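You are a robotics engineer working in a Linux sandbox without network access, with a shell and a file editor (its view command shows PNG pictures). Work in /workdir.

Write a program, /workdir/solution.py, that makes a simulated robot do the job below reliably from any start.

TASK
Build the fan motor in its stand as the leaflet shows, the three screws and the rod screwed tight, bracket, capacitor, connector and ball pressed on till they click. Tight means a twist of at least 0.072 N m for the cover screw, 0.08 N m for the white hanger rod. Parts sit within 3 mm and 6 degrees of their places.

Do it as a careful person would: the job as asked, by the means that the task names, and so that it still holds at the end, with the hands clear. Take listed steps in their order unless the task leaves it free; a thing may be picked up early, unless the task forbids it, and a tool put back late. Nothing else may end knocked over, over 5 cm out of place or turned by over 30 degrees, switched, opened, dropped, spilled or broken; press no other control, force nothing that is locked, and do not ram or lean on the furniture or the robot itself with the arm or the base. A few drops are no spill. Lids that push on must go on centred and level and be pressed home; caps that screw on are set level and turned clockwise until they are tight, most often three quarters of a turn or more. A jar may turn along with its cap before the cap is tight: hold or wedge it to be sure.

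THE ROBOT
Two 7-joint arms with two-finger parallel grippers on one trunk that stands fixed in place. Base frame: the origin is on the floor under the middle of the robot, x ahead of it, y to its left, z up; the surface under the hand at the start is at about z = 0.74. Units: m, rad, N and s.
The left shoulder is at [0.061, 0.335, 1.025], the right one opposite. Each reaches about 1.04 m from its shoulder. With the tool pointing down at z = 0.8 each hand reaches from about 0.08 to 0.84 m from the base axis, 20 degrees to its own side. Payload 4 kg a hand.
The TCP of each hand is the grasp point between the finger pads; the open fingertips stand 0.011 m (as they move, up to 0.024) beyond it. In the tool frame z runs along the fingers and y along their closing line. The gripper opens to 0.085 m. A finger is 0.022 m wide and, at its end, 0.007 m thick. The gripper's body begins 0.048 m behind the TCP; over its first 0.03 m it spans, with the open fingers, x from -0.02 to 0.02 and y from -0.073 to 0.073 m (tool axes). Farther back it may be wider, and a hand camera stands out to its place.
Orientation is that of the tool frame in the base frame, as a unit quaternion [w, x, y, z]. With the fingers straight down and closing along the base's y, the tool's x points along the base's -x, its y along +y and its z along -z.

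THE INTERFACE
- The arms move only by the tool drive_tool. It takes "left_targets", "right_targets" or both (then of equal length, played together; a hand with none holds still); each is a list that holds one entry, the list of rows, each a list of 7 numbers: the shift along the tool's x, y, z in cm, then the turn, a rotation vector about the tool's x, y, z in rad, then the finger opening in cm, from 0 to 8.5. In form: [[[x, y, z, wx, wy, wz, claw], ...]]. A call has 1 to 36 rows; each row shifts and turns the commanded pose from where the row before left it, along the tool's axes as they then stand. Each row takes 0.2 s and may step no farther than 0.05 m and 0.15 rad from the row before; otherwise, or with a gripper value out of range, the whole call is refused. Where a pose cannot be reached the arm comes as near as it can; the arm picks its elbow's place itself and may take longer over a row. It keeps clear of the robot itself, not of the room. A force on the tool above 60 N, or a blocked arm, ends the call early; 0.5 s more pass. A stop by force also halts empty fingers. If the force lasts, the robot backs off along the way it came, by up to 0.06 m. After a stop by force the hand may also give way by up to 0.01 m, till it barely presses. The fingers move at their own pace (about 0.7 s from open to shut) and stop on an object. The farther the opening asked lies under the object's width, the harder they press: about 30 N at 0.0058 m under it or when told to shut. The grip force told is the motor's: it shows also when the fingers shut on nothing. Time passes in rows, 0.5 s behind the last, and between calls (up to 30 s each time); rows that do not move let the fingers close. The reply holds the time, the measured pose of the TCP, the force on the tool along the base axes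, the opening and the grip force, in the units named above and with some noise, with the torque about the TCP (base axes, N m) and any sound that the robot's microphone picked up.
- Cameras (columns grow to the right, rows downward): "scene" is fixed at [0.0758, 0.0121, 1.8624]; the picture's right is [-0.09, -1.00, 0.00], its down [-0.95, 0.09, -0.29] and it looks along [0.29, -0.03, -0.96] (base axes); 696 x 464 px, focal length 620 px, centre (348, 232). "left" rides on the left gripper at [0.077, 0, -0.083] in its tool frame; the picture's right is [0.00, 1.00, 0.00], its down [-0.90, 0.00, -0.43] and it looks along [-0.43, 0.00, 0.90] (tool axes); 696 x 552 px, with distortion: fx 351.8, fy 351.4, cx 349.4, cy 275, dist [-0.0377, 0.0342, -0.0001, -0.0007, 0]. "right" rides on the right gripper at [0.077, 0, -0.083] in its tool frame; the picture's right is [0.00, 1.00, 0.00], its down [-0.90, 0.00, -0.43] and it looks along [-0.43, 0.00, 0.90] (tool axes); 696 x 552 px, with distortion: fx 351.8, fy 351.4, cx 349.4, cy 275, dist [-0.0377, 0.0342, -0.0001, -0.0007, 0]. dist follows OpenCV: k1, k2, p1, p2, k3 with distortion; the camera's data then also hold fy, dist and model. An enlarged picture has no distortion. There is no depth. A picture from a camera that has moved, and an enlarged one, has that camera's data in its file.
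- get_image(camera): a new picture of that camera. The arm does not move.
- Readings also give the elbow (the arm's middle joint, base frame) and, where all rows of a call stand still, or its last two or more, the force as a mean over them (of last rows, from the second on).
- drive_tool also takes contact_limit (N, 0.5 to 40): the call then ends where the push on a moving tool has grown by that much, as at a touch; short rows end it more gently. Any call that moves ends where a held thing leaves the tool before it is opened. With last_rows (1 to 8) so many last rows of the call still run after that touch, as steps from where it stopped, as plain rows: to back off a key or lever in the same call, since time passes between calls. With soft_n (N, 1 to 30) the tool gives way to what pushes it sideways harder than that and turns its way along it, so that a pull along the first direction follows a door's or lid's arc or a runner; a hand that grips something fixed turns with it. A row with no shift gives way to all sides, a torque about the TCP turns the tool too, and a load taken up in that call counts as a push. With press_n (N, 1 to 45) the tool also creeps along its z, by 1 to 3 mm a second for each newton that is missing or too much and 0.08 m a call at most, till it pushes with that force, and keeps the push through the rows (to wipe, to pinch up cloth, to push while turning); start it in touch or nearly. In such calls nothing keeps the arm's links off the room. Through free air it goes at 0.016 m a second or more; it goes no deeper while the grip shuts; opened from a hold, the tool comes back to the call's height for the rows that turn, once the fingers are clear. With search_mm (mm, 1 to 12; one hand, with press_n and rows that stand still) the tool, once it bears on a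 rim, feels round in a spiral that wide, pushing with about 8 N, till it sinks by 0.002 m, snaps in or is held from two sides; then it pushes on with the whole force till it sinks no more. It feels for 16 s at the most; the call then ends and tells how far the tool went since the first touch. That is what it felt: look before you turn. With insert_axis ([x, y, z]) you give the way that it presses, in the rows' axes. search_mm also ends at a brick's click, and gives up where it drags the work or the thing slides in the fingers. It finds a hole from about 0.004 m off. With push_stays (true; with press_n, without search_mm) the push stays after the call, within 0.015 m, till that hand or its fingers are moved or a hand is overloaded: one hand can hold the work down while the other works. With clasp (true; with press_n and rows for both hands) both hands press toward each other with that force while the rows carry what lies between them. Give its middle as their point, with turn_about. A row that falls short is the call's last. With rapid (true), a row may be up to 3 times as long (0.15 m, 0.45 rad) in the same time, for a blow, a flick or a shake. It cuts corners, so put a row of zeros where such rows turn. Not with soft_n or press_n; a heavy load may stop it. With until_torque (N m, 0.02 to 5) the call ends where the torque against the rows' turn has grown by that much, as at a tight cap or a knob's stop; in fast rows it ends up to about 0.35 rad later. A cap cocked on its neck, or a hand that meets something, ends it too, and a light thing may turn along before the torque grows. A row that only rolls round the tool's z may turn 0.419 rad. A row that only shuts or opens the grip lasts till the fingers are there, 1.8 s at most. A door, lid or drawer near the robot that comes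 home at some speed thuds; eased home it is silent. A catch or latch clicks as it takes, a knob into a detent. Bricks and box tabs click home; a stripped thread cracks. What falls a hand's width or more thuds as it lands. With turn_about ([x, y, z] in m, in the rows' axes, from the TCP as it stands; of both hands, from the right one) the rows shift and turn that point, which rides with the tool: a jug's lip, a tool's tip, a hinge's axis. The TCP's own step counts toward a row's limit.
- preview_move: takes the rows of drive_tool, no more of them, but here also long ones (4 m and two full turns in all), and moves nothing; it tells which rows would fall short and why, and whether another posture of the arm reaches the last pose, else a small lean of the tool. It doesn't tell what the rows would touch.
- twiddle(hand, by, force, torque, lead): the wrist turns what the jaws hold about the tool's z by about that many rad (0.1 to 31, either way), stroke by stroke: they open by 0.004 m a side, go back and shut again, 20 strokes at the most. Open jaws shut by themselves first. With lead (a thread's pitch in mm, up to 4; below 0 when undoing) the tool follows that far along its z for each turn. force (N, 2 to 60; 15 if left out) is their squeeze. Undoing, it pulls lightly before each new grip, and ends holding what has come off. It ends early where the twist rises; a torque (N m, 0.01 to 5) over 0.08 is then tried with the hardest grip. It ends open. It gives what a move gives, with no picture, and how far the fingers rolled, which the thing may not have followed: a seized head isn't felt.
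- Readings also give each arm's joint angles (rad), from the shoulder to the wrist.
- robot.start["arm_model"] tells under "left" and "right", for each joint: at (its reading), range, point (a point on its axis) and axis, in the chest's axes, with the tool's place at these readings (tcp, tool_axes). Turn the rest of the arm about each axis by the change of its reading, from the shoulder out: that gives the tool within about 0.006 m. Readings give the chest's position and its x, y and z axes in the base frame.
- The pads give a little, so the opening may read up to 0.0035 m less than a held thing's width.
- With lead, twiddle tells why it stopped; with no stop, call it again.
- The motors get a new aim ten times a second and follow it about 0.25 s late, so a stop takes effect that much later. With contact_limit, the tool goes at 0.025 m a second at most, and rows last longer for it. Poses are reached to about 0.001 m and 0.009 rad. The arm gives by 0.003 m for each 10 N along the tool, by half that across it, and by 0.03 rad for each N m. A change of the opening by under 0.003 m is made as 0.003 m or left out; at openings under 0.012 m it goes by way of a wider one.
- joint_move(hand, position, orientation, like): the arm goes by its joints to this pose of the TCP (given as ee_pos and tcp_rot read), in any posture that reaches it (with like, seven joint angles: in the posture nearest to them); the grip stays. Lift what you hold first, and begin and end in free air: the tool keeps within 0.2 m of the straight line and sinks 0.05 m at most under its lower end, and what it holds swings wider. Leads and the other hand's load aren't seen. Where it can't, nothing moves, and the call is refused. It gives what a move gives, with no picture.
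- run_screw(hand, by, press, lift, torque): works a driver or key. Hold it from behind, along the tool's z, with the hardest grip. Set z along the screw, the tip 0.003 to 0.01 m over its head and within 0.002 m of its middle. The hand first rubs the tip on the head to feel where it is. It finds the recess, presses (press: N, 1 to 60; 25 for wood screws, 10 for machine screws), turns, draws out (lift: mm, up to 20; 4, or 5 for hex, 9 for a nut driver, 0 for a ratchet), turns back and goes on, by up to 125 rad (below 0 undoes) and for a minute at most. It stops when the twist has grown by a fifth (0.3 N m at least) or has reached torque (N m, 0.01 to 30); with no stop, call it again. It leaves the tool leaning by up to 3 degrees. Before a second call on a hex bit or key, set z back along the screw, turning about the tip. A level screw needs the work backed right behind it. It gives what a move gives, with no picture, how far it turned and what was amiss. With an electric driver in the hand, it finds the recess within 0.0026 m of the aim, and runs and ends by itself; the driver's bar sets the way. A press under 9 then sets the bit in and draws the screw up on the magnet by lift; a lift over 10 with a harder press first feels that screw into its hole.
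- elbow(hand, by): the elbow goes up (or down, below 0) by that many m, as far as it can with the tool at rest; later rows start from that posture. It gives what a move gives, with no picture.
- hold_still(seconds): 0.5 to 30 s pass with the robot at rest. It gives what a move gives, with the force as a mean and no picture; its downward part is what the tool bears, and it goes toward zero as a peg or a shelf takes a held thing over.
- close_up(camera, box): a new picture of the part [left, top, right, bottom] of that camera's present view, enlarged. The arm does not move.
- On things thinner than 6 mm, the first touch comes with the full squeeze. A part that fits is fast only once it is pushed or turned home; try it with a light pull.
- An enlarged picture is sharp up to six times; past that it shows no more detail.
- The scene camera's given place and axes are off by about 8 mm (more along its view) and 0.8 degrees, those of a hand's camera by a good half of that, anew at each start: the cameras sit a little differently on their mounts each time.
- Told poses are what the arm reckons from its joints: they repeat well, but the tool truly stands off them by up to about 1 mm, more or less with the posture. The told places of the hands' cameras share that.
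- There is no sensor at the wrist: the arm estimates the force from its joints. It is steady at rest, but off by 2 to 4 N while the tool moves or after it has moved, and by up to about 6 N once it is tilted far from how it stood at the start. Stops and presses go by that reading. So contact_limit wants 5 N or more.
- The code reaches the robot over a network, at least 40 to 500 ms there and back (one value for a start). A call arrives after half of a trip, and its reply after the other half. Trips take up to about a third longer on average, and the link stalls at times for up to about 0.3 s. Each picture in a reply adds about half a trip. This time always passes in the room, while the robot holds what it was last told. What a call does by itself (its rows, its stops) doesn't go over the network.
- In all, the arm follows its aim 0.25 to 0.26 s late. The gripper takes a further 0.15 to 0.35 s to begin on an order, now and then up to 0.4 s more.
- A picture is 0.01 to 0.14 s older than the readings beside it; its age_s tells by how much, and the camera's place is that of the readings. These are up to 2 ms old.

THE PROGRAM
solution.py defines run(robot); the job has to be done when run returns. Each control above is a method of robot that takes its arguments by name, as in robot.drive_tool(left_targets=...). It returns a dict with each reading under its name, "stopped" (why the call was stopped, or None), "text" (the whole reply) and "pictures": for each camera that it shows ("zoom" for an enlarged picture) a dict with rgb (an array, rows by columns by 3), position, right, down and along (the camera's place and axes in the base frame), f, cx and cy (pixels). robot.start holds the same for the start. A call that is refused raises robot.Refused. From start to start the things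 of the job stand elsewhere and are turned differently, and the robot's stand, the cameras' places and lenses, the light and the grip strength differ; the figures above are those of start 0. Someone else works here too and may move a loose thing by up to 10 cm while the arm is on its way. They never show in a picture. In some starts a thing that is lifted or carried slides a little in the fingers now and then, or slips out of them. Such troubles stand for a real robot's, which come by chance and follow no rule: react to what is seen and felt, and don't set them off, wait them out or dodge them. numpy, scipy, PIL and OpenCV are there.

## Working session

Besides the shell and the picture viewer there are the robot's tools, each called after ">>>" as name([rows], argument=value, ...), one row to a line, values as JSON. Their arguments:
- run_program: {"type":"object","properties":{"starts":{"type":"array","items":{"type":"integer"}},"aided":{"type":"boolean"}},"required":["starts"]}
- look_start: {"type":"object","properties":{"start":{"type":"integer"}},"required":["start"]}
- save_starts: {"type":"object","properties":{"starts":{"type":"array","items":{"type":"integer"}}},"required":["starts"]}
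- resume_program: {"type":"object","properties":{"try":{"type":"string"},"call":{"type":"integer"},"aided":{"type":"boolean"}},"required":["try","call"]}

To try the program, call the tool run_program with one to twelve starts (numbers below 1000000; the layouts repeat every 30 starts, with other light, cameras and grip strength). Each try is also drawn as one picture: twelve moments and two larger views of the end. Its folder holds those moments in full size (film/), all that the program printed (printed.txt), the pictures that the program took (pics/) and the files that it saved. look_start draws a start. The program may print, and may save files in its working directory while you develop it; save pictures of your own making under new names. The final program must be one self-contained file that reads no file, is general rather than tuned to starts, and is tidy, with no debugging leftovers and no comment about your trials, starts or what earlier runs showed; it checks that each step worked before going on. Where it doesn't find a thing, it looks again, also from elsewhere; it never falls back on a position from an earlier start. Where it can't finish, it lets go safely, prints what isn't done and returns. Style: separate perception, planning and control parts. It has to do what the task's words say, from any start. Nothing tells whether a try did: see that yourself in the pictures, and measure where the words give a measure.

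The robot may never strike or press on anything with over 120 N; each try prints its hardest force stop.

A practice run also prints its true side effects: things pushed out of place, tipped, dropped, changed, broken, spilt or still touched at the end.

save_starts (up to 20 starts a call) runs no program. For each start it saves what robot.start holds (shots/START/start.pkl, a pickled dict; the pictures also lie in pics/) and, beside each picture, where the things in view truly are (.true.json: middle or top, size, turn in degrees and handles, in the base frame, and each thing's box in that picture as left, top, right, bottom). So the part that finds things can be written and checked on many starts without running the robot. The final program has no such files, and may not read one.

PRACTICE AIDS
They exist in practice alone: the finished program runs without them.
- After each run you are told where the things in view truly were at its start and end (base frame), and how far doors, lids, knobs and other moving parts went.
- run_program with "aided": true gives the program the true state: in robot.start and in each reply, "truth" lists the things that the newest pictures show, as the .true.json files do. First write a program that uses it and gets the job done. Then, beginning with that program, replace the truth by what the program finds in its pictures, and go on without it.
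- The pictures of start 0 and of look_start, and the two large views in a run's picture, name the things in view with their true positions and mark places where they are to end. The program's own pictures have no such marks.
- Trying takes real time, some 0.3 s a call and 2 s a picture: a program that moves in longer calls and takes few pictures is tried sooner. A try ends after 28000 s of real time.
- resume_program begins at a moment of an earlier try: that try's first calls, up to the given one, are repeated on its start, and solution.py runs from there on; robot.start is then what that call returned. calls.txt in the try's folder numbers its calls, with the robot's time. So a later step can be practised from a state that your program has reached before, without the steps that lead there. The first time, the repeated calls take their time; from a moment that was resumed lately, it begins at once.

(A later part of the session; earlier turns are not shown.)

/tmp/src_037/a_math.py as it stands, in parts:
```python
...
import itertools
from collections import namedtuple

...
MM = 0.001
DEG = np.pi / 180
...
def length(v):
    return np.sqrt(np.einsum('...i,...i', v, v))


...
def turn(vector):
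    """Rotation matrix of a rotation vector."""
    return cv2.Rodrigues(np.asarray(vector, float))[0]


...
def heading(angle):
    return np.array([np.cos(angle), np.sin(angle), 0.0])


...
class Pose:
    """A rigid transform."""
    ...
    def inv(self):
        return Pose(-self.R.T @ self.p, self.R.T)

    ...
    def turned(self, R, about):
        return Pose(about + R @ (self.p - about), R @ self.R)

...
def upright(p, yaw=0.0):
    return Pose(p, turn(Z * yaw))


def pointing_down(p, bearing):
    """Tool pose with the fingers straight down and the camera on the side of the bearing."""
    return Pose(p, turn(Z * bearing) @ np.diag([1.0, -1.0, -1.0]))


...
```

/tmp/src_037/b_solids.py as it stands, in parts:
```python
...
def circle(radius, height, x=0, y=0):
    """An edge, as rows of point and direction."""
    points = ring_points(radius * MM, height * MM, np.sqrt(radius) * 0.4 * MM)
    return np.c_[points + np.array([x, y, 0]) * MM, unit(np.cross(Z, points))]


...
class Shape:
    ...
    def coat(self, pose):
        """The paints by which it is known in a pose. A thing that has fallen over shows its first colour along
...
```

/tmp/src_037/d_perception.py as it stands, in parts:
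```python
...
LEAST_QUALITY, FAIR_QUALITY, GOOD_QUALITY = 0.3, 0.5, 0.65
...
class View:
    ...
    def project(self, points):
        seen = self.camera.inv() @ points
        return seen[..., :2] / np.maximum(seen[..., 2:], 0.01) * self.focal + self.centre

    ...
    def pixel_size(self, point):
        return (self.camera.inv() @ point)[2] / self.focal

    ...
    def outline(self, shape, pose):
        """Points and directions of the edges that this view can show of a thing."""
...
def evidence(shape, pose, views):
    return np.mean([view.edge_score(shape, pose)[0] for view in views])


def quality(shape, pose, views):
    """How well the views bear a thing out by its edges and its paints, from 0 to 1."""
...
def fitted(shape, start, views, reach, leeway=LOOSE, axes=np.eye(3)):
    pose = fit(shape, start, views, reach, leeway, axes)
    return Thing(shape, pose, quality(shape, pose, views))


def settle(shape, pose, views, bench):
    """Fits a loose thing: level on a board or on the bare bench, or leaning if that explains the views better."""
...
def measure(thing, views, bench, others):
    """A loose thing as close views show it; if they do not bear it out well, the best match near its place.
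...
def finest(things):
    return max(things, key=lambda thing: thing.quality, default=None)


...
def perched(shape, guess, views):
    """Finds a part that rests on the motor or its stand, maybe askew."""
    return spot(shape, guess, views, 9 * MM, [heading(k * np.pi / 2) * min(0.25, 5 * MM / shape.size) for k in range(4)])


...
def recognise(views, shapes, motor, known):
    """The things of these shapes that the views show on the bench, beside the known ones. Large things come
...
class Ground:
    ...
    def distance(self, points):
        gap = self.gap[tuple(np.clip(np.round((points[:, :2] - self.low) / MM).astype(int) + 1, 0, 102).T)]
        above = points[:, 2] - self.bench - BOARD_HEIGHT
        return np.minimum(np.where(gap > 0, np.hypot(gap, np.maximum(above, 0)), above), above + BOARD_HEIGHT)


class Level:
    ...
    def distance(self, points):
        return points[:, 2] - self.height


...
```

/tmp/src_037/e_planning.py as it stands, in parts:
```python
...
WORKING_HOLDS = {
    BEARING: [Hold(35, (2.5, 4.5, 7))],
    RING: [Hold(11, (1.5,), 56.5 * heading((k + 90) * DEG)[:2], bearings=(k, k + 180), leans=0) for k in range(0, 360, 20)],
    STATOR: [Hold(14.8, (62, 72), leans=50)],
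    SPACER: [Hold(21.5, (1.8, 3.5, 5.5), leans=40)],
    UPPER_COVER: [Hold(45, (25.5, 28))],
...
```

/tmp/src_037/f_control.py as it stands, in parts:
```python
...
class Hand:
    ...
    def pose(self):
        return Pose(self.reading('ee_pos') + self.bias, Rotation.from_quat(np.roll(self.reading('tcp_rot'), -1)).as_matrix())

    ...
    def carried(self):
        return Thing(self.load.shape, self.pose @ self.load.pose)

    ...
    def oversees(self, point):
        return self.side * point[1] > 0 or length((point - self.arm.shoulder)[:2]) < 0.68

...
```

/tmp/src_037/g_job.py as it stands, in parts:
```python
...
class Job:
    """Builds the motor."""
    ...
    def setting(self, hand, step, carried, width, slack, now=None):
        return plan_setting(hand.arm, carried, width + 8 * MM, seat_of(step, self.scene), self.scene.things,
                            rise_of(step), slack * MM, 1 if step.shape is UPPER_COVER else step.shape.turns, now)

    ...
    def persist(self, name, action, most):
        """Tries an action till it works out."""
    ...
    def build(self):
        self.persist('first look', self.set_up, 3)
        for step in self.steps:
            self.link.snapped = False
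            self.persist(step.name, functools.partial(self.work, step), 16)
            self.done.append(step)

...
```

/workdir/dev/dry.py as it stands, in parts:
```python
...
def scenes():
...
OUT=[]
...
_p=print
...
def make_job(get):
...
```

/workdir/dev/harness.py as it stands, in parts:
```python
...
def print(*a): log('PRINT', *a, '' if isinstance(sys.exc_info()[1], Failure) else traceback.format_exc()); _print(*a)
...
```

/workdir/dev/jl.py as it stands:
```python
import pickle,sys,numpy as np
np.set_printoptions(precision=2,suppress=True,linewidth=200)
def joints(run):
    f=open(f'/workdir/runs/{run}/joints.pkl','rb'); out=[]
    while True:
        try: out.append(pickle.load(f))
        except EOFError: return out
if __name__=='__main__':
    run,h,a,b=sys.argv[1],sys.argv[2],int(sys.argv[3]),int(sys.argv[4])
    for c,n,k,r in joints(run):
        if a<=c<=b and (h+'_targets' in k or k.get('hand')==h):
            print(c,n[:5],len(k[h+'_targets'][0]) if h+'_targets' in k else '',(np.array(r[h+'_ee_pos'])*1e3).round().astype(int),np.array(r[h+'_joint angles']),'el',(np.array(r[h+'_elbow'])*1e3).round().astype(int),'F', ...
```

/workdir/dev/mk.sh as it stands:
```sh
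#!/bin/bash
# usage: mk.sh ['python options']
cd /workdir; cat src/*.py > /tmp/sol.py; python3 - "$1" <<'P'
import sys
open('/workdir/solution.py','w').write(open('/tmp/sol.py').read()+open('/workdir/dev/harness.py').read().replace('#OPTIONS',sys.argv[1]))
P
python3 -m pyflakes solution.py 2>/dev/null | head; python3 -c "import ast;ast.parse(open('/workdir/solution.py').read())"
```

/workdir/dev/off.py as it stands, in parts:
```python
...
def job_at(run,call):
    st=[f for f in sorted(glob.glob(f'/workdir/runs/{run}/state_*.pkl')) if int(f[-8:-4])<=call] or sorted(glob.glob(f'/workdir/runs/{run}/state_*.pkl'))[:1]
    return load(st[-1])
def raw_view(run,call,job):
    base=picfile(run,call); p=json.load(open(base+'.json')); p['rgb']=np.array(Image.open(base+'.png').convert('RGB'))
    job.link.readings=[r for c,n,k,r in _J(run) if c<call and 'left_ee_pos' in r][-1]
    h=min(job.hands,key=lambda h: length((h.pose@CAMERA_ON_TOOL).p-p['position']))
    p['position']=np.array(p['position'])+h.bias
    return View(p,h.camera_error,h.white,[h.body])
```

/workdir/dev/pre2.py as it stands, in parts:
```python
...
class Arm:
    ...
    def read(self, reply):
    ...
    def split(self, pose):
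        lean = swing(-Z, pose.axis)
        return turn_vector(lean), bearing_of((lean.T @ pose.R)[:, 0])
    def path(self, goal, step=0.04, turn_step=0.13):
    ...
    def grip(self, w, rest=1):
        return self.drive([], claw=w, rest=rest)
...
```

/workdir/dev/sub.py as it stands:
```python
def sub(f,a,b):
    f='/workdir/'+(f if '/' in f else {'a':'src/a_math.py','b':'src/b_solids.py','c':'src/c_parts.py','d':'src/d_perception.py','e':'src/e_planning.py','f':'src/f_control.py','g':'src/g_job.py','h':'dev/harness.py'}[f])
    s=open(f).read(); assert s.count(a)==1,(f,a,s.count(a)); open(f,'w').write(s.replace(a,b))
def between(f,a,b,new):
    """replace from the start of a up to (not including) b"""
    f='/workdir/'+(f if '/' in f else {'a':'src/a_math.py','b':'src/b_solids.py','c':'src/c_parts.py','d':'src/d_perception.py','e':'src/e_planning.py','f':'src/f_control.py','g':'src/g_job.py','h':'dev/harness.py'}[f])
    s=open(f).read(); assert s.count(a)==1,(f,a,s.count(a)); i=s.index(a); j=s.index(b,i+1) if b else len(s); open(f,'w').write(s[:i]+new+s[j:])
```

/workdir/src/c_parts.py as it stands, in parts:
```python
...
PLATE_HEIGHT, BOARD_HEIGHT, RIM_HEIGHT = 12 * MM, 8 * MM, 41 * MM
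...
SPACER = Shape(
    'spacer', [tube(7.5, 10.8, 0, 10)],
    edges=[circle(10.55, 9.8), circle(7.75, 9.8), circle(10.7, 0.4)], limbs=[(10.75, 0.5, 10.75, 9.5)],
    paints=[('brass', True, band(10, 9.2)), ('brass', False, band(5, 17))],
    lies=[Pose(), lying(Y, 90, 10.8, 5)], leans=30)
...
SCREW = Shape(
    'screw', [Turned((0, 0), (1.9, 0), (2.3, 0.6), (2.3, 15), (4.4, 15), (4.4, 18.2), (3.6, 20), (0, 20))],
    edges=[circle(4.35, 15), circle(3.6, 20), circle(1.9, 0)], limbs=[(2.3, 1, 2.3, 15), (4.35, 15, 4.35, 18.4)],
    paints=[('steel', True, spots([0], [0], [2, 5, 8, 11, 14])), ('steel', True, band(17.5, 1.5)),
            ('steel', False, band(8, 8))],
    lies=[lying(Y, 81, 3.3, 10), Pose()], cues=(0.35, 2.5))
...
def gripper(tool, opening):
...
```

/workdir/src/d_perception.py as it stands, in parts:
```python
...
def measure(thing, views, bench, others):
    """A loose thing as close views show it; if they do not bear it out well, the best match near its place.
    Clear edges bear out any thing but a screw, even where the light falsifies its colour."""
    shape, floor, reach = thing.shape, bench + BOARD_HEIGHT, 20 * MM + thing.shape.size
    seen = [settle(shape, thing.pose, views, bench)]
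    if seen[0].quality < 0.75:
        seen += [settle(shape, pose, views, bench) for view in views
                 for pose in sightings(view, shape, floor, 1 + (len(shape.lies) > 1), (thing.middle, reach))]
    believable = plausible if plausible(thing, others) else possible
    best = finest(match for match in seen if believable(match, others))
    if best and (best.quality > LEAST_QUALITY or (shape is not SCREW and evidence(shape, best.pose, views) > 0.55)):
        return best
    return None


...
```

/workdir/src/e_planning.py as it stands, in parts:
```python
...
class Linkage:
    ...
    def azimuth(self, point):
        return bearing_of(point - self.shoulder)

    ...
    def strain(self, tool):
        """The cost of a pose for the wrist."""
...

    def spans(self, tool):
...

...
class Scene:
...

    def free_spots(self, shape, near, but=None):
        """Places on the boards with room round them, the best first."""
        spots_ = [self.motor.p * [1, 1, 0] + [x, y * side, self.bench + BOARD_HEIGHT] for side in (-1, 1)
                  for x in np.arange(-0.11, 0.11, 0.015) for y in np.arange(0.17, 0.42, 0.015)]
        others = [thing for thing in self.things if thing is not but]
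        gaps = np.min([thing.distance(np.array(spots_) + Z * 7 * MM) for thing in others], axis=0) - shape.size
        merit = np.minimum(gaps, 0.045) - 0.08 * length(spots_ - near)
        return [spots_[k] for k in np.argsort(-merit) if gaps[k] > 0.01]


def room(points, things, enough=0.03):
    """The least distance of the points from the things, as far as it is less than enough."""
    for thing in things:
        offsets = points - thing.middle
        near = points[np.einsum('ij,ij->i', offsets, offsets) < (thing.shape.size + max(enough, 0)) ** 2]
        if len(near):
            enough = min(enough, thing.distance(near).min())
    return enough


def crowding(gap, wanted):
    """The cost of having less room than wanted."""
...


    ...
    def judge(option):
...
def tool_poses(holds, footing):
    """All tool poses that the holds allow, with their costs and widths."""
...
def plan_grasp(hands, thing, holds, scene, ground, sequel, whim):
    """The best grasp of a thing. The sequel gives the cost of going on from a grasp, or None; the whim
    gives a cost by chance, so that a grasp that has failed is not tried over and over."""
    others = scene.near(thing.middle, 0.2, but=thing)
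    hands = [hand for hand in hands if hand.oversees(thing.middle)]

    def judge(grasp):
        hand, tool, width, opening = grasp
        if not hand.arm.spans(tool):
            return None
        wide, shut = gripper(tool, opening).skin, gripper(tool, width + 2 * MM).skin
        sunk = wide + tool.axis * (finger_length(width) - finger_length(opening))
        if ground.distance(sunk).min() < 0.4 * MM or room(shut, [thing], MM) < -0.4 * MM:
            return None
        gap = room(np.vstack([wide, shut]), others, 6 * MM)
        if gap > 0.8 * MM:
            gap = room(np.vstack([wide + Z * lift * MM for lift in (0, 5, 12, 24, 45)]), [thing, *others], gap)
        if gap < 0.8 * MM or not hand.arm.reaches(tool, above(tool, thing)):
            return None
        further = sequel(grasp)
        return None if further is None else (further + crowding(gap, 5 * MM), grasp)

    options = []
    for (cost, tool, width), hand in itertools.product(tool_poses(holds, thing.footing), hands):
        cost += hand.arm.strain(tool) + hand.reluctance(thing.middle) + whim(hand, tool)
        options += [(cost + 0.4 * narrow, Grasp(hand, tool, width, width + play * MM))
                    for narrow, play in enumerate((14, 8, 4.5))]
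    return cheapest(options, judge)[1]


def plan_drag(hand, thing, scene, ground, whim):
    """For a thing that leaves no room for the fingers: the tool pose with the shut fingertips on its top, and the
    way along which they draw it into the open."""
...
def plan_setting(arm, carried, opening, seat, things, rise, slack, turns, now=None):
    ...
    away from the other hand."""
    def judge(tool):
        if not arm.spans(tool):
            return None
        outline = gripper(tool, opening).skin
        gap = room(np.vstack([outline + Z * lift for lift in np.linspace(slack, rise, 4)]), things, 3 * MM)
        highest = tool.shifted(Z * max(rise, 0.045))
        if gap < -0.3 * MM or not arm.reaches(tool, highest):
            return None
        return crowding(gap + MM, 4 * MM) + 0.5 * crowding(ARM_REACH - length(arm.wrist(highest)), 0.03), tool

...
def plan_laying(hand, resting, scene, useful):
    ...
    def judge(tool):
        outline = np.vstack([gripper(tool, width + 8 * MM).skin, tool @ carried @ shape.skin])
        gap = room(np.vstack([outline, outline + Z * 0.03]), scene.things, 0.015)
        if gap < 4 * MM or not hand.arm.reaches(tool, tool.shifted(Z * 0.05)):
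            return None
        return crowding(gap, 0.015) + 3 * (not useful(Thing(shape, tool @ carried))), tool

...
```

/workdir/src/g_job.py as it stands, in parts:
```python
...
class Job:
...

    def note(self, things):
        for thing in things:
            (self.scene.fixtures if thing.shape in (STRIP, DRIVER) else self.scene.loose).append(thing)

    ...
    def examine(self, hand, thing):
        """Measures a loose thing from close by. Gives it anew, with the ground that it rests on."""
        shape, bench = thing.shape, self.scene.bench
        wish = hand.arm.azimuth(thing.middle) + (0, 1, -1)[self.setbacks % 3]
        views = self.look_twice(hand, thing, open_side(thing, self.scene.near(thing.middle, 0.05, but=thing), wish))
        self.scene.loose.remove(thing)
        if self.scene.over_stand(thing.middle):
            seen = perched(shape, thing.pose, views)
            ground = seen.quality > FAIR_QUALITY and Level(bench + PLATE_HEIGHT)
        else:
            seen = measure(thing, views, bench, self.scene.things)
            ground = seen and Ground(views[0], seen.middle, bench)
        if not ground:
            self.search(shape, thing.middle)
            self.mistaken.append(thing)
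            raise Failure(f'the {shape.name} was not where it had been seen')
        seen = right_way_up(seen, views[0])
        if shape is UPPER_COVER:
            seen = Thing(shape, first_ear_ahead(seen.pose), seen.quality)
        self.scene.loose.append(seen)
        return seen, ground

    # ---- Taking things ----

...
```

View /tmp/m.png

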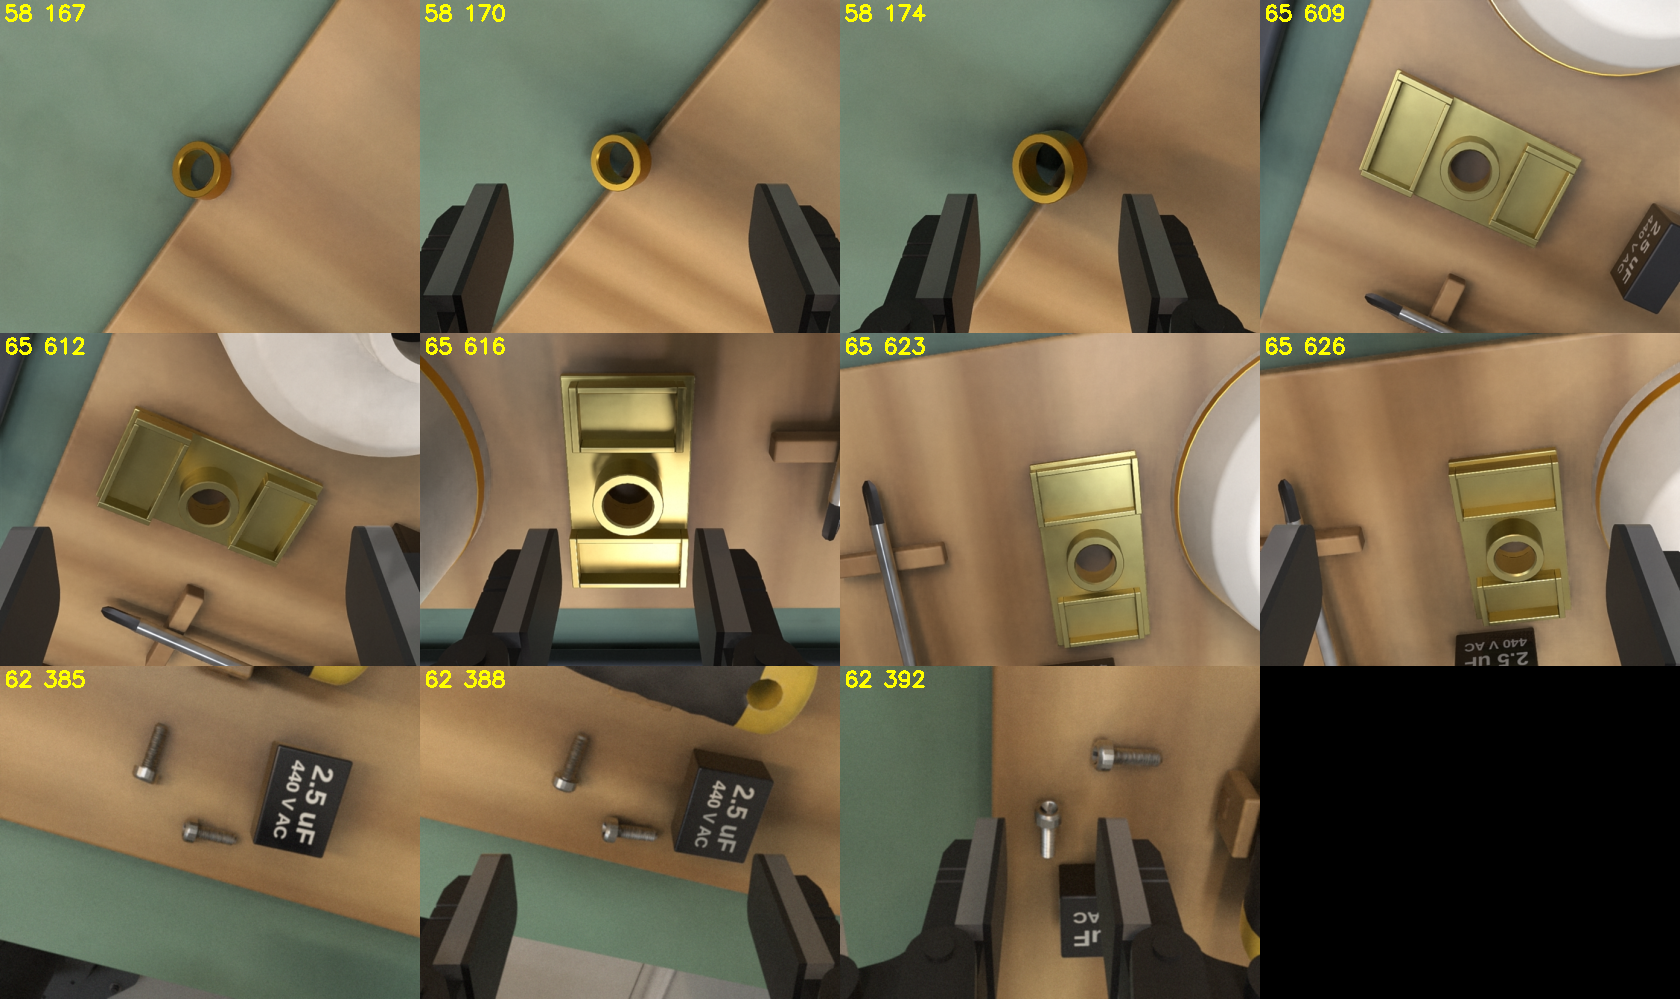

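```bash
cd /workdir; grep -n "screw" runs/037_start62/log.txt | head -24 | cut -c1-170; cat /tmp/d0.txt /tmp/d1.txt | cut -c1-220
```

```text
9:  69   142 recognised 17 of 18 screwdriver 0.63 496,-150; upper cover 0.85 608,317; stator 0.68 733,474; bell 0.82 661,-79; rotor ring 0.98 503,482; rod 0.64 678,-182; 
77: 273   541 ===== screw 1 cpu 59 02:59
78: 281   558 examined right screw q 0.63 (550.8 -143.3 751.4) tilt 81.0 yaw -96.9 moved (-0.6 -0.9 -0.0) truth d(-0.2 -1.3 -0.6) t81 y83.0
85: 315   632   regard screw shift (0.4 0.3 -2.2) turn 0.0 edges [0.63, 0.58] spot (0.5 0.5 -2.1) (-0.2 0.3 0.0) q 0.62 eye -173 truth d(0.8 -0.5 0.4) t2 y-60.0
111: 380   821 ===== screw 2 cpu 62 03:05
112: 388   836 examined right screw q 0.70 (421.0 -225.5 751.4) tilt 81.0 yaw 92.7 moved (-0.2 0.2 -0.0) truth d(0.0 0.5 0.4) t81 y-147.0
116: 395   849 PRINT screw 2: the fingers met something at the screw 
117: 401   855 examined right screw q 0.70 (421.0 -226.2 751.4) tilt 81.0 yaw 92.0 moved (-0.1 -0.7 -0.0) truth d(-0.0 -0.2 0.4) t81 y-147.0
121: 408   867 PRINT screw 2: the fingers met something at the screw 
122: 414   876 examined right screw q 0.53 (421.4 -226.2 751.4) tilt 81.0 yaw 92.2 moved (0.4 -0.0 0.0) truth d(0.4 -0.2 0.4) t81 y-147.0
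129: 436   916 examined right screw q 0.67 (578.7 -214.1 751.4) tilt 81.0 yaw -43.6 moved (0.8 -0.6 0.9) truth d(0.7 -1.1 0.4) t81 y77.0
138: 474  1002   regard screw shift (0.7 0.8 -1.6) turn 0.0 edges [0.57, 0.48] spot (0.8 0.7 -1.8) (-0.1 1.1 -0.0) q 0.52 eye 178 truth d(1.1 0.2 0.6) t2 y-69.0
165: 537  1194 ===== screw 3 cpu 69 03:13
167: 546  1212 recognised 1 of 1 screw 0.71 447,-187;
168: 552  1219 examined right screw q 0.56 (447.6 -187.5 751.4) tilt 81.0 yaw 143.3 moved (-0.1 -0.4 -0.0) truth d(-0.4 -0.5 0.4) t81 y-156.0
175: 586  1287   regard screw shift (-0.3 0.3 -1.5) turn 0.0 edges [0.56, 0.45] spot (-0.0 0.4 -2.1) (0.0 1.0 -0.0) q 0.51 eye -171 truth d(0.2 -0.0 0.8) t1 y166.0
020_start11 14s rows 4953 bracket:work r l0 o8;
```

```bash
cd /workdir; python3 - <<'EOF'
import sys; sys.path.insert(0,'dev')
from sub import *
sub('g','''        self.scene.loose.append(seen)
        return seen, ground
''','''        self.scene.loose.append(seen)
        self.note(stray for stray in self.recognise(views, self.unseen()) if stray.quality > FAIR_QUALITY)
        return seen, ground
''')
sub('g','''    def note(self, things):
''','''    def unseen(self):
        """The shapes of the parts that are neither built in nor known to lie about."""
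        needed = Counter(step.shape for step in self.steps if step.name not in self.scene.built)
        return list((needed - Counter(thing.shape for thing in self.scene.loose)).elements())

    def note(self, things):
''')
sub('a',"from collections import namedtuple","from collections import Counter, namedtuple")
EOF
cat > /tmp/t7.py <<'EOF'
exec(open('/workdir/dev/off.py').read())
run='037_start58'; job=job_at(run,166); sc=job.scene; t=[t for t in sc.loose if t.shape is SPACER][0]; print(t.middle,t.pose.tilt/DEG,t.quality)
vs=[raw_view(run,c,job) for c in (167,170)]
m=settle(SPACER,t.pose,vs,sc.bench); print(m.middle*1e3,m.pose.tilt/DEG,m.quality)
pivot=m.pose@SPACER.coat(m.pose)[0][2].mean(0)
for b in np.arange(8)*np.pi/4:
    r=fitted(SPACER,m.pose.turned(turn(heading(b)*SPACER.leans),pivot),vs,2*MM); print(round(b,1),(r.middle*1e3).round(1),round(r.pose.tilt/DEG),round(r.quality,2),round(evidence(SPACER,r.pose,vs),2))
run='037_start62'; job=job_at(run,386); vs=[raw_view(run,c,job) for c in (385,388)]; print([s.name for s in job.unseen()],[(s.middle,s.quality) for s in job.recognise(vs,job.unseen())])
EOF
python3 /tmp/t7.py; grep -n "recognise" dev/harness.py
```

```text
[0.41 0.57 0.76] 125.89661076870519 0.47736950726007527
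[406.45 572.91 759.3 ] 90.00014023069278 0.1415287962379241
0.0 [406.9 573.2 759.4] 71 0.08 0.12
0.8 [405.3 572.8 754.5] 52 0.29 0.36
1.6 [406.9 572.  757.7] 72 0.12 0.19
2.4 [405.5 572.6 755.9] 94 0.12 0.2
3.1 [405.5 572.5 755.2] 124 0.18 0.32
3.9 [405.3 572.4 755.2] 125 0.17 0.31
4.7 [404.5 572.5 752.7] 100 0.13 0.24
5.5 [406.1 573.6 760.9] 85 0.15 0.28
['screw'] [(array([ 0.44, -0.2 ,  0.75]), np.float64(0.5103010535733595))]
62:    log('recognised', len(r), 'of', len(shapes), ' '.join('%s %.2f %d,%d;' % (t.shape.name, t.quality, *(t.middle[:2] * 1e3)) for t in r))
65:after(G, 'recognise', _rec)
```

```bash
cd /workdir; cat > /tmp/t7.py <<'EOF'
exec(open('/workdir/dev/off.py').read())
run='037_start58'; job=job_at(run,166); sc=job.scene; t=[t for t in sc.loose if t.shape is SPACER][0]
vs=[raw_view(run,c,job) for c in (167,170)]
m=measure(t,vs,sc.bench,[]); print(m.middle*1e3,m.pose.tilt/DEG,m.quality)
pivot=m.pose@SPACER.coat(m.pose)[0][2].mean(0); ims=[]
R=[]
for b in np.arange(8)*np.pi/4:
    r=fitted(SPACER,m.pose.turned(turn(heading(b)*SPACER.leans),pivot),vs,2*MM); R.append(r); print(round(b,1),(r.middle*1e3).round(1),round(r.pose.tilt/DEG),round(r.quality,2),round(evidence(SPACER,r.pose,vs),2))
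r=perched(SPACER,m.pose,vs); print((r.middle*1e3).round(1),r.pose.tilt/DEG,r.quality,quality(SPACER,r.pose,vs))
for P in (m.pose,finest(R).pose,r.pose):
  for v in vs:
    ctr=v.project(m.middle); s=150/(0.018/v.pixel_size(m.middle))
    M=np.array([[s,0,150-s*ctr[0]],[0,s,150-s*ctr[1]]]); im=cv2.warpAffine(np.uint8(v.rgb)[...,::-1].copy(),M,(300,300),flags=cv2.INTER_CUBIC)
    for p in v.project(v.outline(SPACER,P)[0])@M[:,:2].T+M[:,2]: cv2.circle(im,tuple(p.astype(int).tolist()),1,(255,0,0),-1)
    ims.append(im)
cv2.imwrite('/tmp/m.png',np.hstack(ims))
EOF
python3 /tmp/t7.py
```

```text
[404.68 574.9  753.5 ] 0.0005919040959412059 0.4639321950955819
0.0 [402.5 577.5 751.4] 34 0.32 0.34
0.8 [402.3 577.8 754.4] 32 0.47 0.49
1.6 [403.5 574.4 753.8] 15 0.43 0.51
2.4 [404.2 573.7 754.5] 18 0.45 0.53
3.1 [404.  573.5 753.3] 21 0.48 0.54
3.9 [404.6 573.8 753.6] 19 0.47 0.53
4.7 [406.9 575.5 755.8] 25 0.28 0.34
5.5 [407.1 576.2 757.3] 32 0.26 0.33
[403.3 573.4 750.7] 32.49749182867342 0.7804968900946729 0.840496890094673
```

View /tmp/m.png

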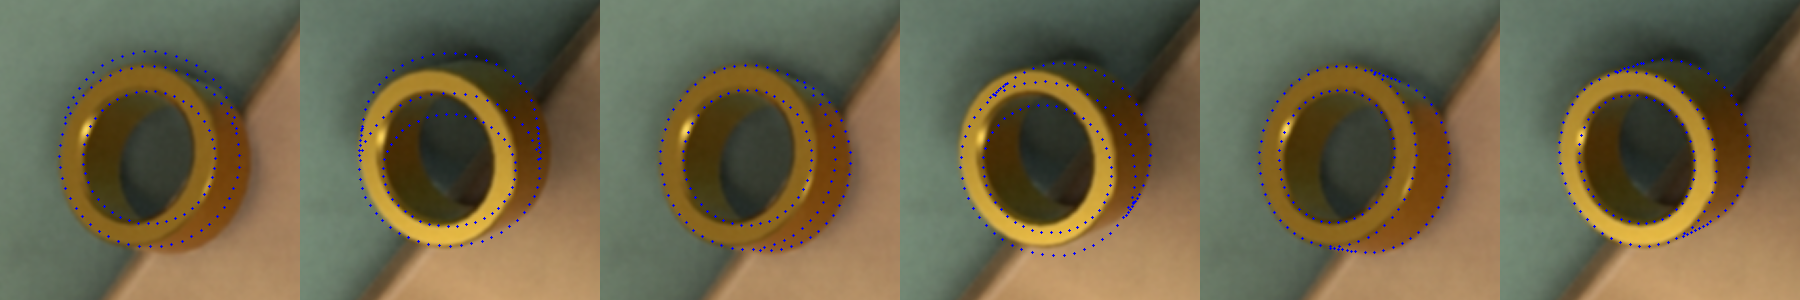

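```bash
cd /workdir; python3 - <<'EOF'
import sys; sys.path.insert(0,'dev')
from sub import *
sub('d','''    best = finest(match for match in seen if believable(match, others))
''','''    best = finest(match for match in seen if believable(match, others))
    if best and shape.leans and 0.2 < best.quality < GOOD_QUALITY:
        askew = fitted(shape, perched(shape, best.pose, views).pose, views, 0.6 * MM)
        best = askew if askew.quality > best.quality + 0.15 else best
''')
EOF
python3 /tmp/t7.py | head -1; sleep 500; cat /tmp/d0.txt /tmp/d1.txt | cut -c1-200
```

```text
[403.36 573.35 750.77] 33.5657984294261 0.845643459605293
020_start1 36s rows 3014 screw:shift l l0 o14; screw:shift l l0 o14; screw:shift l l0 o14; screw:shift l l0 o14; screw:shift l l0 o14; screw:shift l l0 o14; !! screw 2: the screw offers no hold screw:
020_start2 39s rows 6228 spacer:shift l l5 o14; spacer:right l l55 o14; screw:shift r l0 o14; capacitor:shift r l0 o14; capacitor:right r l45 o8;
021_start10 26s rows 5353 screw:pass r l0 o8;
021_start17 22s rows 5454 screw:shift r l0 o14; bracket:work r l10 o8;
021_start22 16s rows 5561 screw:shift r l0 o8; bracket:work r l0 o8; capacitor:shift r l0 o14; capacitor:right r l35 o14;
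021_start6 11s rows 5361 bracket:work r l0 o8; capacitor:shift r l0 o14; capacitor:right r l35 o14;
021_start8 12s rows 5183 connector:work r l30 o8;
026_start0 11s rows 5038 screw:shift r l10 o14;
029_start1 22s rows 5567 
029_start11 13s rows 4955 screw:pass r l0 o8;
029_start4 18s rows 5495 screw:shift l l0 o14; screw:shift l l0 o14; capacitor:shift r l0 o14; capacitor:right r l35 o14;
030_start0 11s rows 5039 screw:shift r l10 o14;
030_start2 32s rows 5584 screw:shift r l0 o14; capacitor:work r l10 o5;
031_start1 23s rows 5574 
031_start14 12s rows 5459 screw:shift r l0 o14; screw:shift r l0 o14; bracket:work r l0 o8;
031_start19 27s rows 5531 screw:shift r l0 o14; bracket:work l l0 o8; bracket:work l l0 o8;
031_start22 17s rows 5539 screw:pass r l0 o8; screw:shift r l10 o14; capacitor:shift r l0 o14; capacitor:right r l35 o14;
031_start7 18s rows 5542 capacitor:right l l45 o14; capacitor:right l l45 o14;
032_start33 14s rows 5017 capacitor:right r l45 o14;
032_start36 11s rows 5349 capacitor:shift r l0 o14; capacitor:right r l35 o14;
032_start39 12s rows 5419 screw:shift r l10 o14; screw:shift l l0 o14; screw:shift l l0 o14; capacitor:right r l35 o14;
032_start44 12s rows 5613 screw:shift r l0 o14; screw:shift r l0 o14; capacitor:right r l35 o14;
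032_start49 30s rows 5780 spacer:shift l l5 o14; spacer:right l l55 o14; screw:shift r l0 o14;
036_start35 2s rows 422 !! stator: no stator is to be found !! stator: no stator is to be found FAILED giving up at the stator
036_start42 10s rows 5023 screw:shift r l0 o14;
036_start45 25s rows 5827 screw:shift r l0 o14; capacitor:shift r l0 o14; capacitor:right r l35 o14;
020_start11 14s rows 4953 bracket:work r l0 o8;
020_start24 29s rows 5661 capacitor:shift r l0 o14; capacitor:right r l35 o8;
021_start14 13s rows 5644 screw:shift r l0 o14; screw:shift r l0 o14; capacitor:right r l35 o5;
021_start19 28s rows 5674 screw:shift r l0 o14; bracket:work l l0 o8; bracket:work l l0 o8; capacitor:right r l35 o8;
021_start3 12s rows 4878 
021_start7 18s rows 5532 capacitor:right l l45 o14; capacitor:right l l45 o14;
025_start2 36s rows 6140 spacer:shift l l5 o14; spacer:right l l55 o14; screw:shift r l0 o14; capacitor:shift r l0 o14; capacitor:right r l35 o14;
026_start6 11s rows 5380 capacitor:shift r l0 o14; capacitor:right r l35 o14;
029_start10 26s rows 5498 screw:pass r l0 o5; capacitor:right r l35 o14;
029_start17 24s rows 5598 screw:shift r l0 o14; capacitor:shift r l0 o14;
029_start5 10s rows 4912 screw:shift r l0 o14;
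030_start17 24s rows 5463 screw:shift r l0 o14;
030_start7 20s rows 5503 bracket:work l l0 o8; bracket:work l l0 o8; capacitor:right l l45 o14; capacitor:right l l45 o14;
031_start10 28s rows 5475 screw:pass r l0 o5; capacitor:right r l35 o8;
031_start17 23s rows 5463 screw:shift r l0 o14;
031_start2 33s rows 5887 screw:shift r l0 o14; bracket:work l l0 o8; bracket:work l l0 o8; capacitor:shift r l0 o14; capacitor:right r l35 o14;
031_start4 17s rows 5524 screw:shift l l0 o14; screw:shift l l0 o14; capacitor:shift r l0 o14; capacitor:right r l35 o14;
031_start8 13s rows 5183 screw:pass l l0 o8; screw:pass l l0 o8; connector:work r l30 o8;
032_start34 16s rows 5454 screw:shift l l0 o14; screw:shift l l0 o14; capacitor:right l l45 o14; capacitor:right l l45 o14;
032_start37 19s rows 5518 capacitor:shift r l0 o14; capacitor:right r l35 o14;
032_start40 26s rows 5505 screw:pass r l0 o5; capacitor:right r l35 o8;
032_start47 22s rows 5467 screw:shift r l0 o14;
032_start52 14s rows 5530 screw:pass r l0 o8; screw:shift r l10 o14; capacitor:shift r l0 o14; capacitor:right r l35 o14;
036_start41 13s rows 5198 screw:pass r l0 o8; capacitor:right r l45 o14;
036_start43 22s rows 5163 screw:pass r l0 o8;
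```

```bash
cd /workdir; cat > /tmp/t8.py <<'EOF'
import sys; sys.argv=['x','0','1']
exec(open('/workdir/dev/dry.py').read().split("if __name__=='__main__':\n    part")[0])
get=dict(scenes())['020_start1']; job=make_job(get); _p(job.scene.motor.p,[((t.middle*1e3).round(),t.stance) for t in job.scene.loose if t.shape is SCREW])
_pl=plan_laying
def plan_laying(hand,resting,scene,useful):
    n=[0,0]
    def u(t):
        r=useful(t); n[0]+=1; n[1]+=bool(r); return r
    t=_pl(hand,resting,scene,u); _p('lay',hand.name,(t.p*1e3).round(),n); return t
job.steps=job.steps[:9]; job.persist=lambda name,a,most:Job.persist(job,name,a,1)
try: job.build()
except Failure as f: _p(f)
_p(OUT)
step=job.steps[7]; _, grip, width = min(tool_poses(WORKING_HOLDS[SCREW], Pose()), key=lambda o: o[0])
for st in job.steps[6:9]: _p([job.setting(h,st,grip.inv(),width,st.entry)[0] for h in job.hands])
EOF
python3 /tmp/t8.py
```

```text
[0.57 0.16 0.78] [(array([ 446., -232.,  751.]), 'fallen'), (array([ 458., -171.,  751.]), 'fallen'), (array([429.,  29., 751.]), 'fallen')]
lay left [443. 327. 773.] [93, 0]
lay left [486. 327. 773.] [93, 0]
lay left [501. 327. 773.] [93, 0]
lay left [516. 327. 773.] [93, 0]
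lay left [531. 327. 773.] [93, 0]
giving up at the screw 2
['screw:shift l l0 o14;', 'screw:shift l l0 o14;', 'screw:shift l l0 o14;', 'screw:shift l l0 o14;', 'screw:shift l l0 o14;', 'screw:shift l l0 o14;', '!! screw 2: the screw offers no hold']
[np.float64(0.5606526106321952), inf]
[np.float64(0.641178498692919), inf]
[np.float64(0.4344264017832889), np.float64(0.7614100570677249)]
```

```bash
cd /workdir; python3 - <<'EOF'
import sys; sys.path.insert(0,'dev')
from sub import *
between('e',"    options = []\n    places = [place for place in scene.free_spots","    def judge(tool):\n        outline = np.vstack([gripper(tool, width + 8 * MM).skin, tool @ carried",
'''    options = []
    for side in -1, 1:
        places = [place for place in scene.free_spots(shape, side, hand.pose.p)
                  if hand.oversees(place) and hand.arm.spans(pointing_down(place + Z * 0.08, 0))]
        for (rank, place), yaw in itertools.product(enumerate(places[:100:5]), np.arange(8) * np.pi / 4):
            tool = upright(place, yaw) @ resting @ carried.inv()
            wrist_out = max(-tool.axis @ heading(hand.arm.azimuth(place)), 0)
            options.append((0.2 * rank + 2 * length(place - hand.pose.p) + hand.arm.strain(tool) + wrist_out, tool))

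''')
between('e',"    def free_spots(self","def room(",'''    def free_spots(self, shape, side, near):
        """Places with room round them on the board to one side of the stand, the best first."""
        places = np.array([self.motor.p * [1, 1, 0] + [x, y * side, self.bench + BOARD_HEIGHT]
                           for x in np.arange(-0.11, 0.11, 0.015) for y in np.arange(0.17, 0.42, 0.015)])
        gaps = np.min([thing.distance(places + Z * 7 * MM) for thing in self.things], axis=0) - shape.size
        merit = np.minimum(gaps, 0.045) - 0.08 * length(places - near)
        return [places[k] for k in np.argsort(-merit) if gaps[k] > 0.01]


''')
sub('e',"crowding(gap, 0.015) + 3 * (not useful(","crowding(gap, 0.015) + 4 * (not useful(")
EOF
grep -n "free_spots" src/*.py dev/*.py; python3 /tmp/t8.py;  tail -n 4 /tmp/d0.txt /tmp/d1.txt | cut -c1-900
```

```text
src/e_planning.py:155:    def free_spots(self, shape, side, near):
src/e_planning.py:464:        places = [place for place in scene.free_spots(shape, side, hand.pose.p)
[0.57 0.16 0.78] [(array([ 446., -232.,  751.]), 'fallen'), (array([ 458., -171.,  751.]), 'fallen'), (array([429.,  29., 751.]), 'fallen')]
lay left [443. 327. 773.] [122, 0]
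lay left [ 449. -217.  773.] [52, 1]
['screw:shift l l0 o14;', 'screw:shift l l0 o14;', 'screw:shift l l0 o14;']
[np.float64(0.5606526106321952), inf]
[np.float64(0.641178498692919), inf]
[np.float64(0.4344264017832889), np.float64(0.7614100570677249)]
==> /tmp/d0.txt <==
036_start45 25s rows 5827 screw:shift r l0 o14; capacitor:shift r l0 o14; capacitor:right r l35 o14;
036_start48 17s rows 5565 screw:pass r l0 o5; screw:pass r l0 o8;
036_start51 14s rows 4939 screw:pass r l0 o5; bracket:work r l0 o8;
036_start54 24s rows 5471 

==> /tmp/d1.txt <==
036_start41 13s rows 5198 screw:pass r l0 o8; capacitor:right r l45 o14;
036_start43 22s rows 5163 screw:pass r l0 o8;
036_start46 12s rows 5046 screw:pass l l0 o5; screw:pass l l0 o5; capacitor:right r l35 o14;
036_start50 12s rows 5368 screw:shift r l0 o14; capacitor:shift r l0 o14; capacitor:right r l35 o14;
```

```bash
cd /workdir; sed -i 's/r=useful(t); n\[0\]+=1; n\[1\]+=bool(r); return r/r=useful(t); n[0]+=1; n[1]+=bool(r); n.append(tuple((t.middle[:2]*1e3).round().astype(int).tolist())); return r/; s/round(),n); return t/round(),n[:2],sorted(set(n[2:]))); return t/' /tmp/t8.py; python3 /tmp/t8.py | cut -c1-700
```

```text
[0.57 0.16 0.78] [(array([ 446., -232.,  751.]), 'fallen'), (array([ 458., -171.,  751.]), 'fallen'), (array([429.,  29., 751.]), 'fallen')]
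lay left [443. 327. 773.] [122, 0] [(458, -208), (458, 327), (458, 342), (473, 402), (473, 417), (488, 432), (518, 357), (518, 417), (533, 342), (533, 357), (533, 372), (548, 327), (548, 372), (548, 402), (563, 387), (593, 357), (608, 327), (653, 327), (653, 357), (668, 357)]
lay left [ 449. -217.  773.] [52, 1] [(458, -208), (458, 387), (458, 417), (473, 327), (488, 342), (488, 372), (503, 342), (503, 387), (533, 372), (548, 357)]
['screw:shift l l0 o14;', 'screw:shift l l0 o14;', 'screw:shift l l0 o14;']
[np.float64(0.5606526106321952), inf]
[np.float64(0.641178498692919), inf]
[np.float64(0.4344264017832889), np.float64(0.7614100570677249)]
```

```bash
cd /workdir; pkill -f dry.py; dev/mk.sh ""; python3 -c "import ast;ast.parse(open('solution.py').read())"; grep -n "^after\|^before\|^wrap\|^hook" dev/harness.py | cut -c1-90 | head -40; python3 dev/dry.py 0 1 020_start1 029_start4 | cut -c1-200
```

```text
56:after(G, 'gripper_shape', lambda r, o: setattr(r, 'opening', o))
57:after(Job, 'look_twice', lambda r, *a: LAST.update(views=r))
59:after(G, 'calibrate', lambda r, v, *a: LAST.update(miss=r[2], n=len(v)))
60:after(Job, 'calibrate', _cal)
65:after(G, 'recognise', _rec)
69:after(Job, 'examine', _ex)
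75:after(Job, 'choose_grasp', _cg)
81:after(G, 'fit', _fit)
82:after(Job, 'pick', lambda r, job, g, t: log('picked', 'opening', mm(g.hand.opening), 'i
83:after(Job, 'sink', lambda r, job, h, d: log('  sank', h.name, 'left', mm(r), 'at', mm(h
84:after(Hand, 'picture', lambda r, *a: setattr(r, 'call', SPY.calls))
87:after(Hand, 'move', _mv); after(Hand, 'feel', _mv); after(Hand, 'swing_to', _mv)
90:after(G, 'held_pose', _hp)
112:after(G, 'spot', _spot)
113:after(Job, 'lower', lambda r, *a: log('  over seat', mm(r)))
114:after(Job, 'lay_down', lambda r, job, *a: log('laid down', mm(job.scene.loose[-1].midd
115:after(Hand, 'follow', lambda r, h, g, *a: r or log('  MISSED aim', h.name, mm(g.p), mm
116:after(Hand, 'push', lambda r, h, f, s=(): log('  pushed', f, len(s) and (mm(s[1]), mm(
117:after(Job, 'gauge', lambda r, job, step, *a: log('  gauged', mm(r)))
122:after(Hand, 'twiddle', lambda r, h, *a: log('  twiddled', r, a, mm(h.pose.p), 'bearing
123:after(Job, 'nip_screw', lambda r, job, h, *a: log('  nipped', r, peek(h)))
125:after(G, 'likeness', _lk)
126:after(Job, 'wind_screw', lambda r, job, h, t, f, l, turns: log('  wound', turns, 'firs
127:after(Job, 'drag', lambda r, job, *a: log('dragged', mm(job.scene.loose[-1].middle)))
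128:after(Hand, 'swing_to', lambda r, h, *a: log('  swung', h.name, mm(h.pose.p), h.readin
129:after(Job, 'pass_over', lambda r, *a: log('passed; in hand', mm(r.load.pose.p), 'openi
133:after(Job, 'inspect', _ins)
020_start1 30s rows 5935 screw:shift l l0 o14; screw:shift l l0 o14; screw:shift l l0 o14; capacitor:right r l35 o14;
029_start4 18s rows 5526 screw:shift l l0 o14; screw:shift l l0 o14; capacitor:shift r l0 o14; capacitor:right r l35 o14;
bearing hidden 0.00/0.04 angle 94/93 | rotor ring hidden 0.17/0.17 angle 91/91 | stator hidden 0.06/0.06 angle 90/90 | spacer hidden 0.09/0.19 angle 94/93 | upper cover hidden 0.12/0.14 angle 71/67 | 
```

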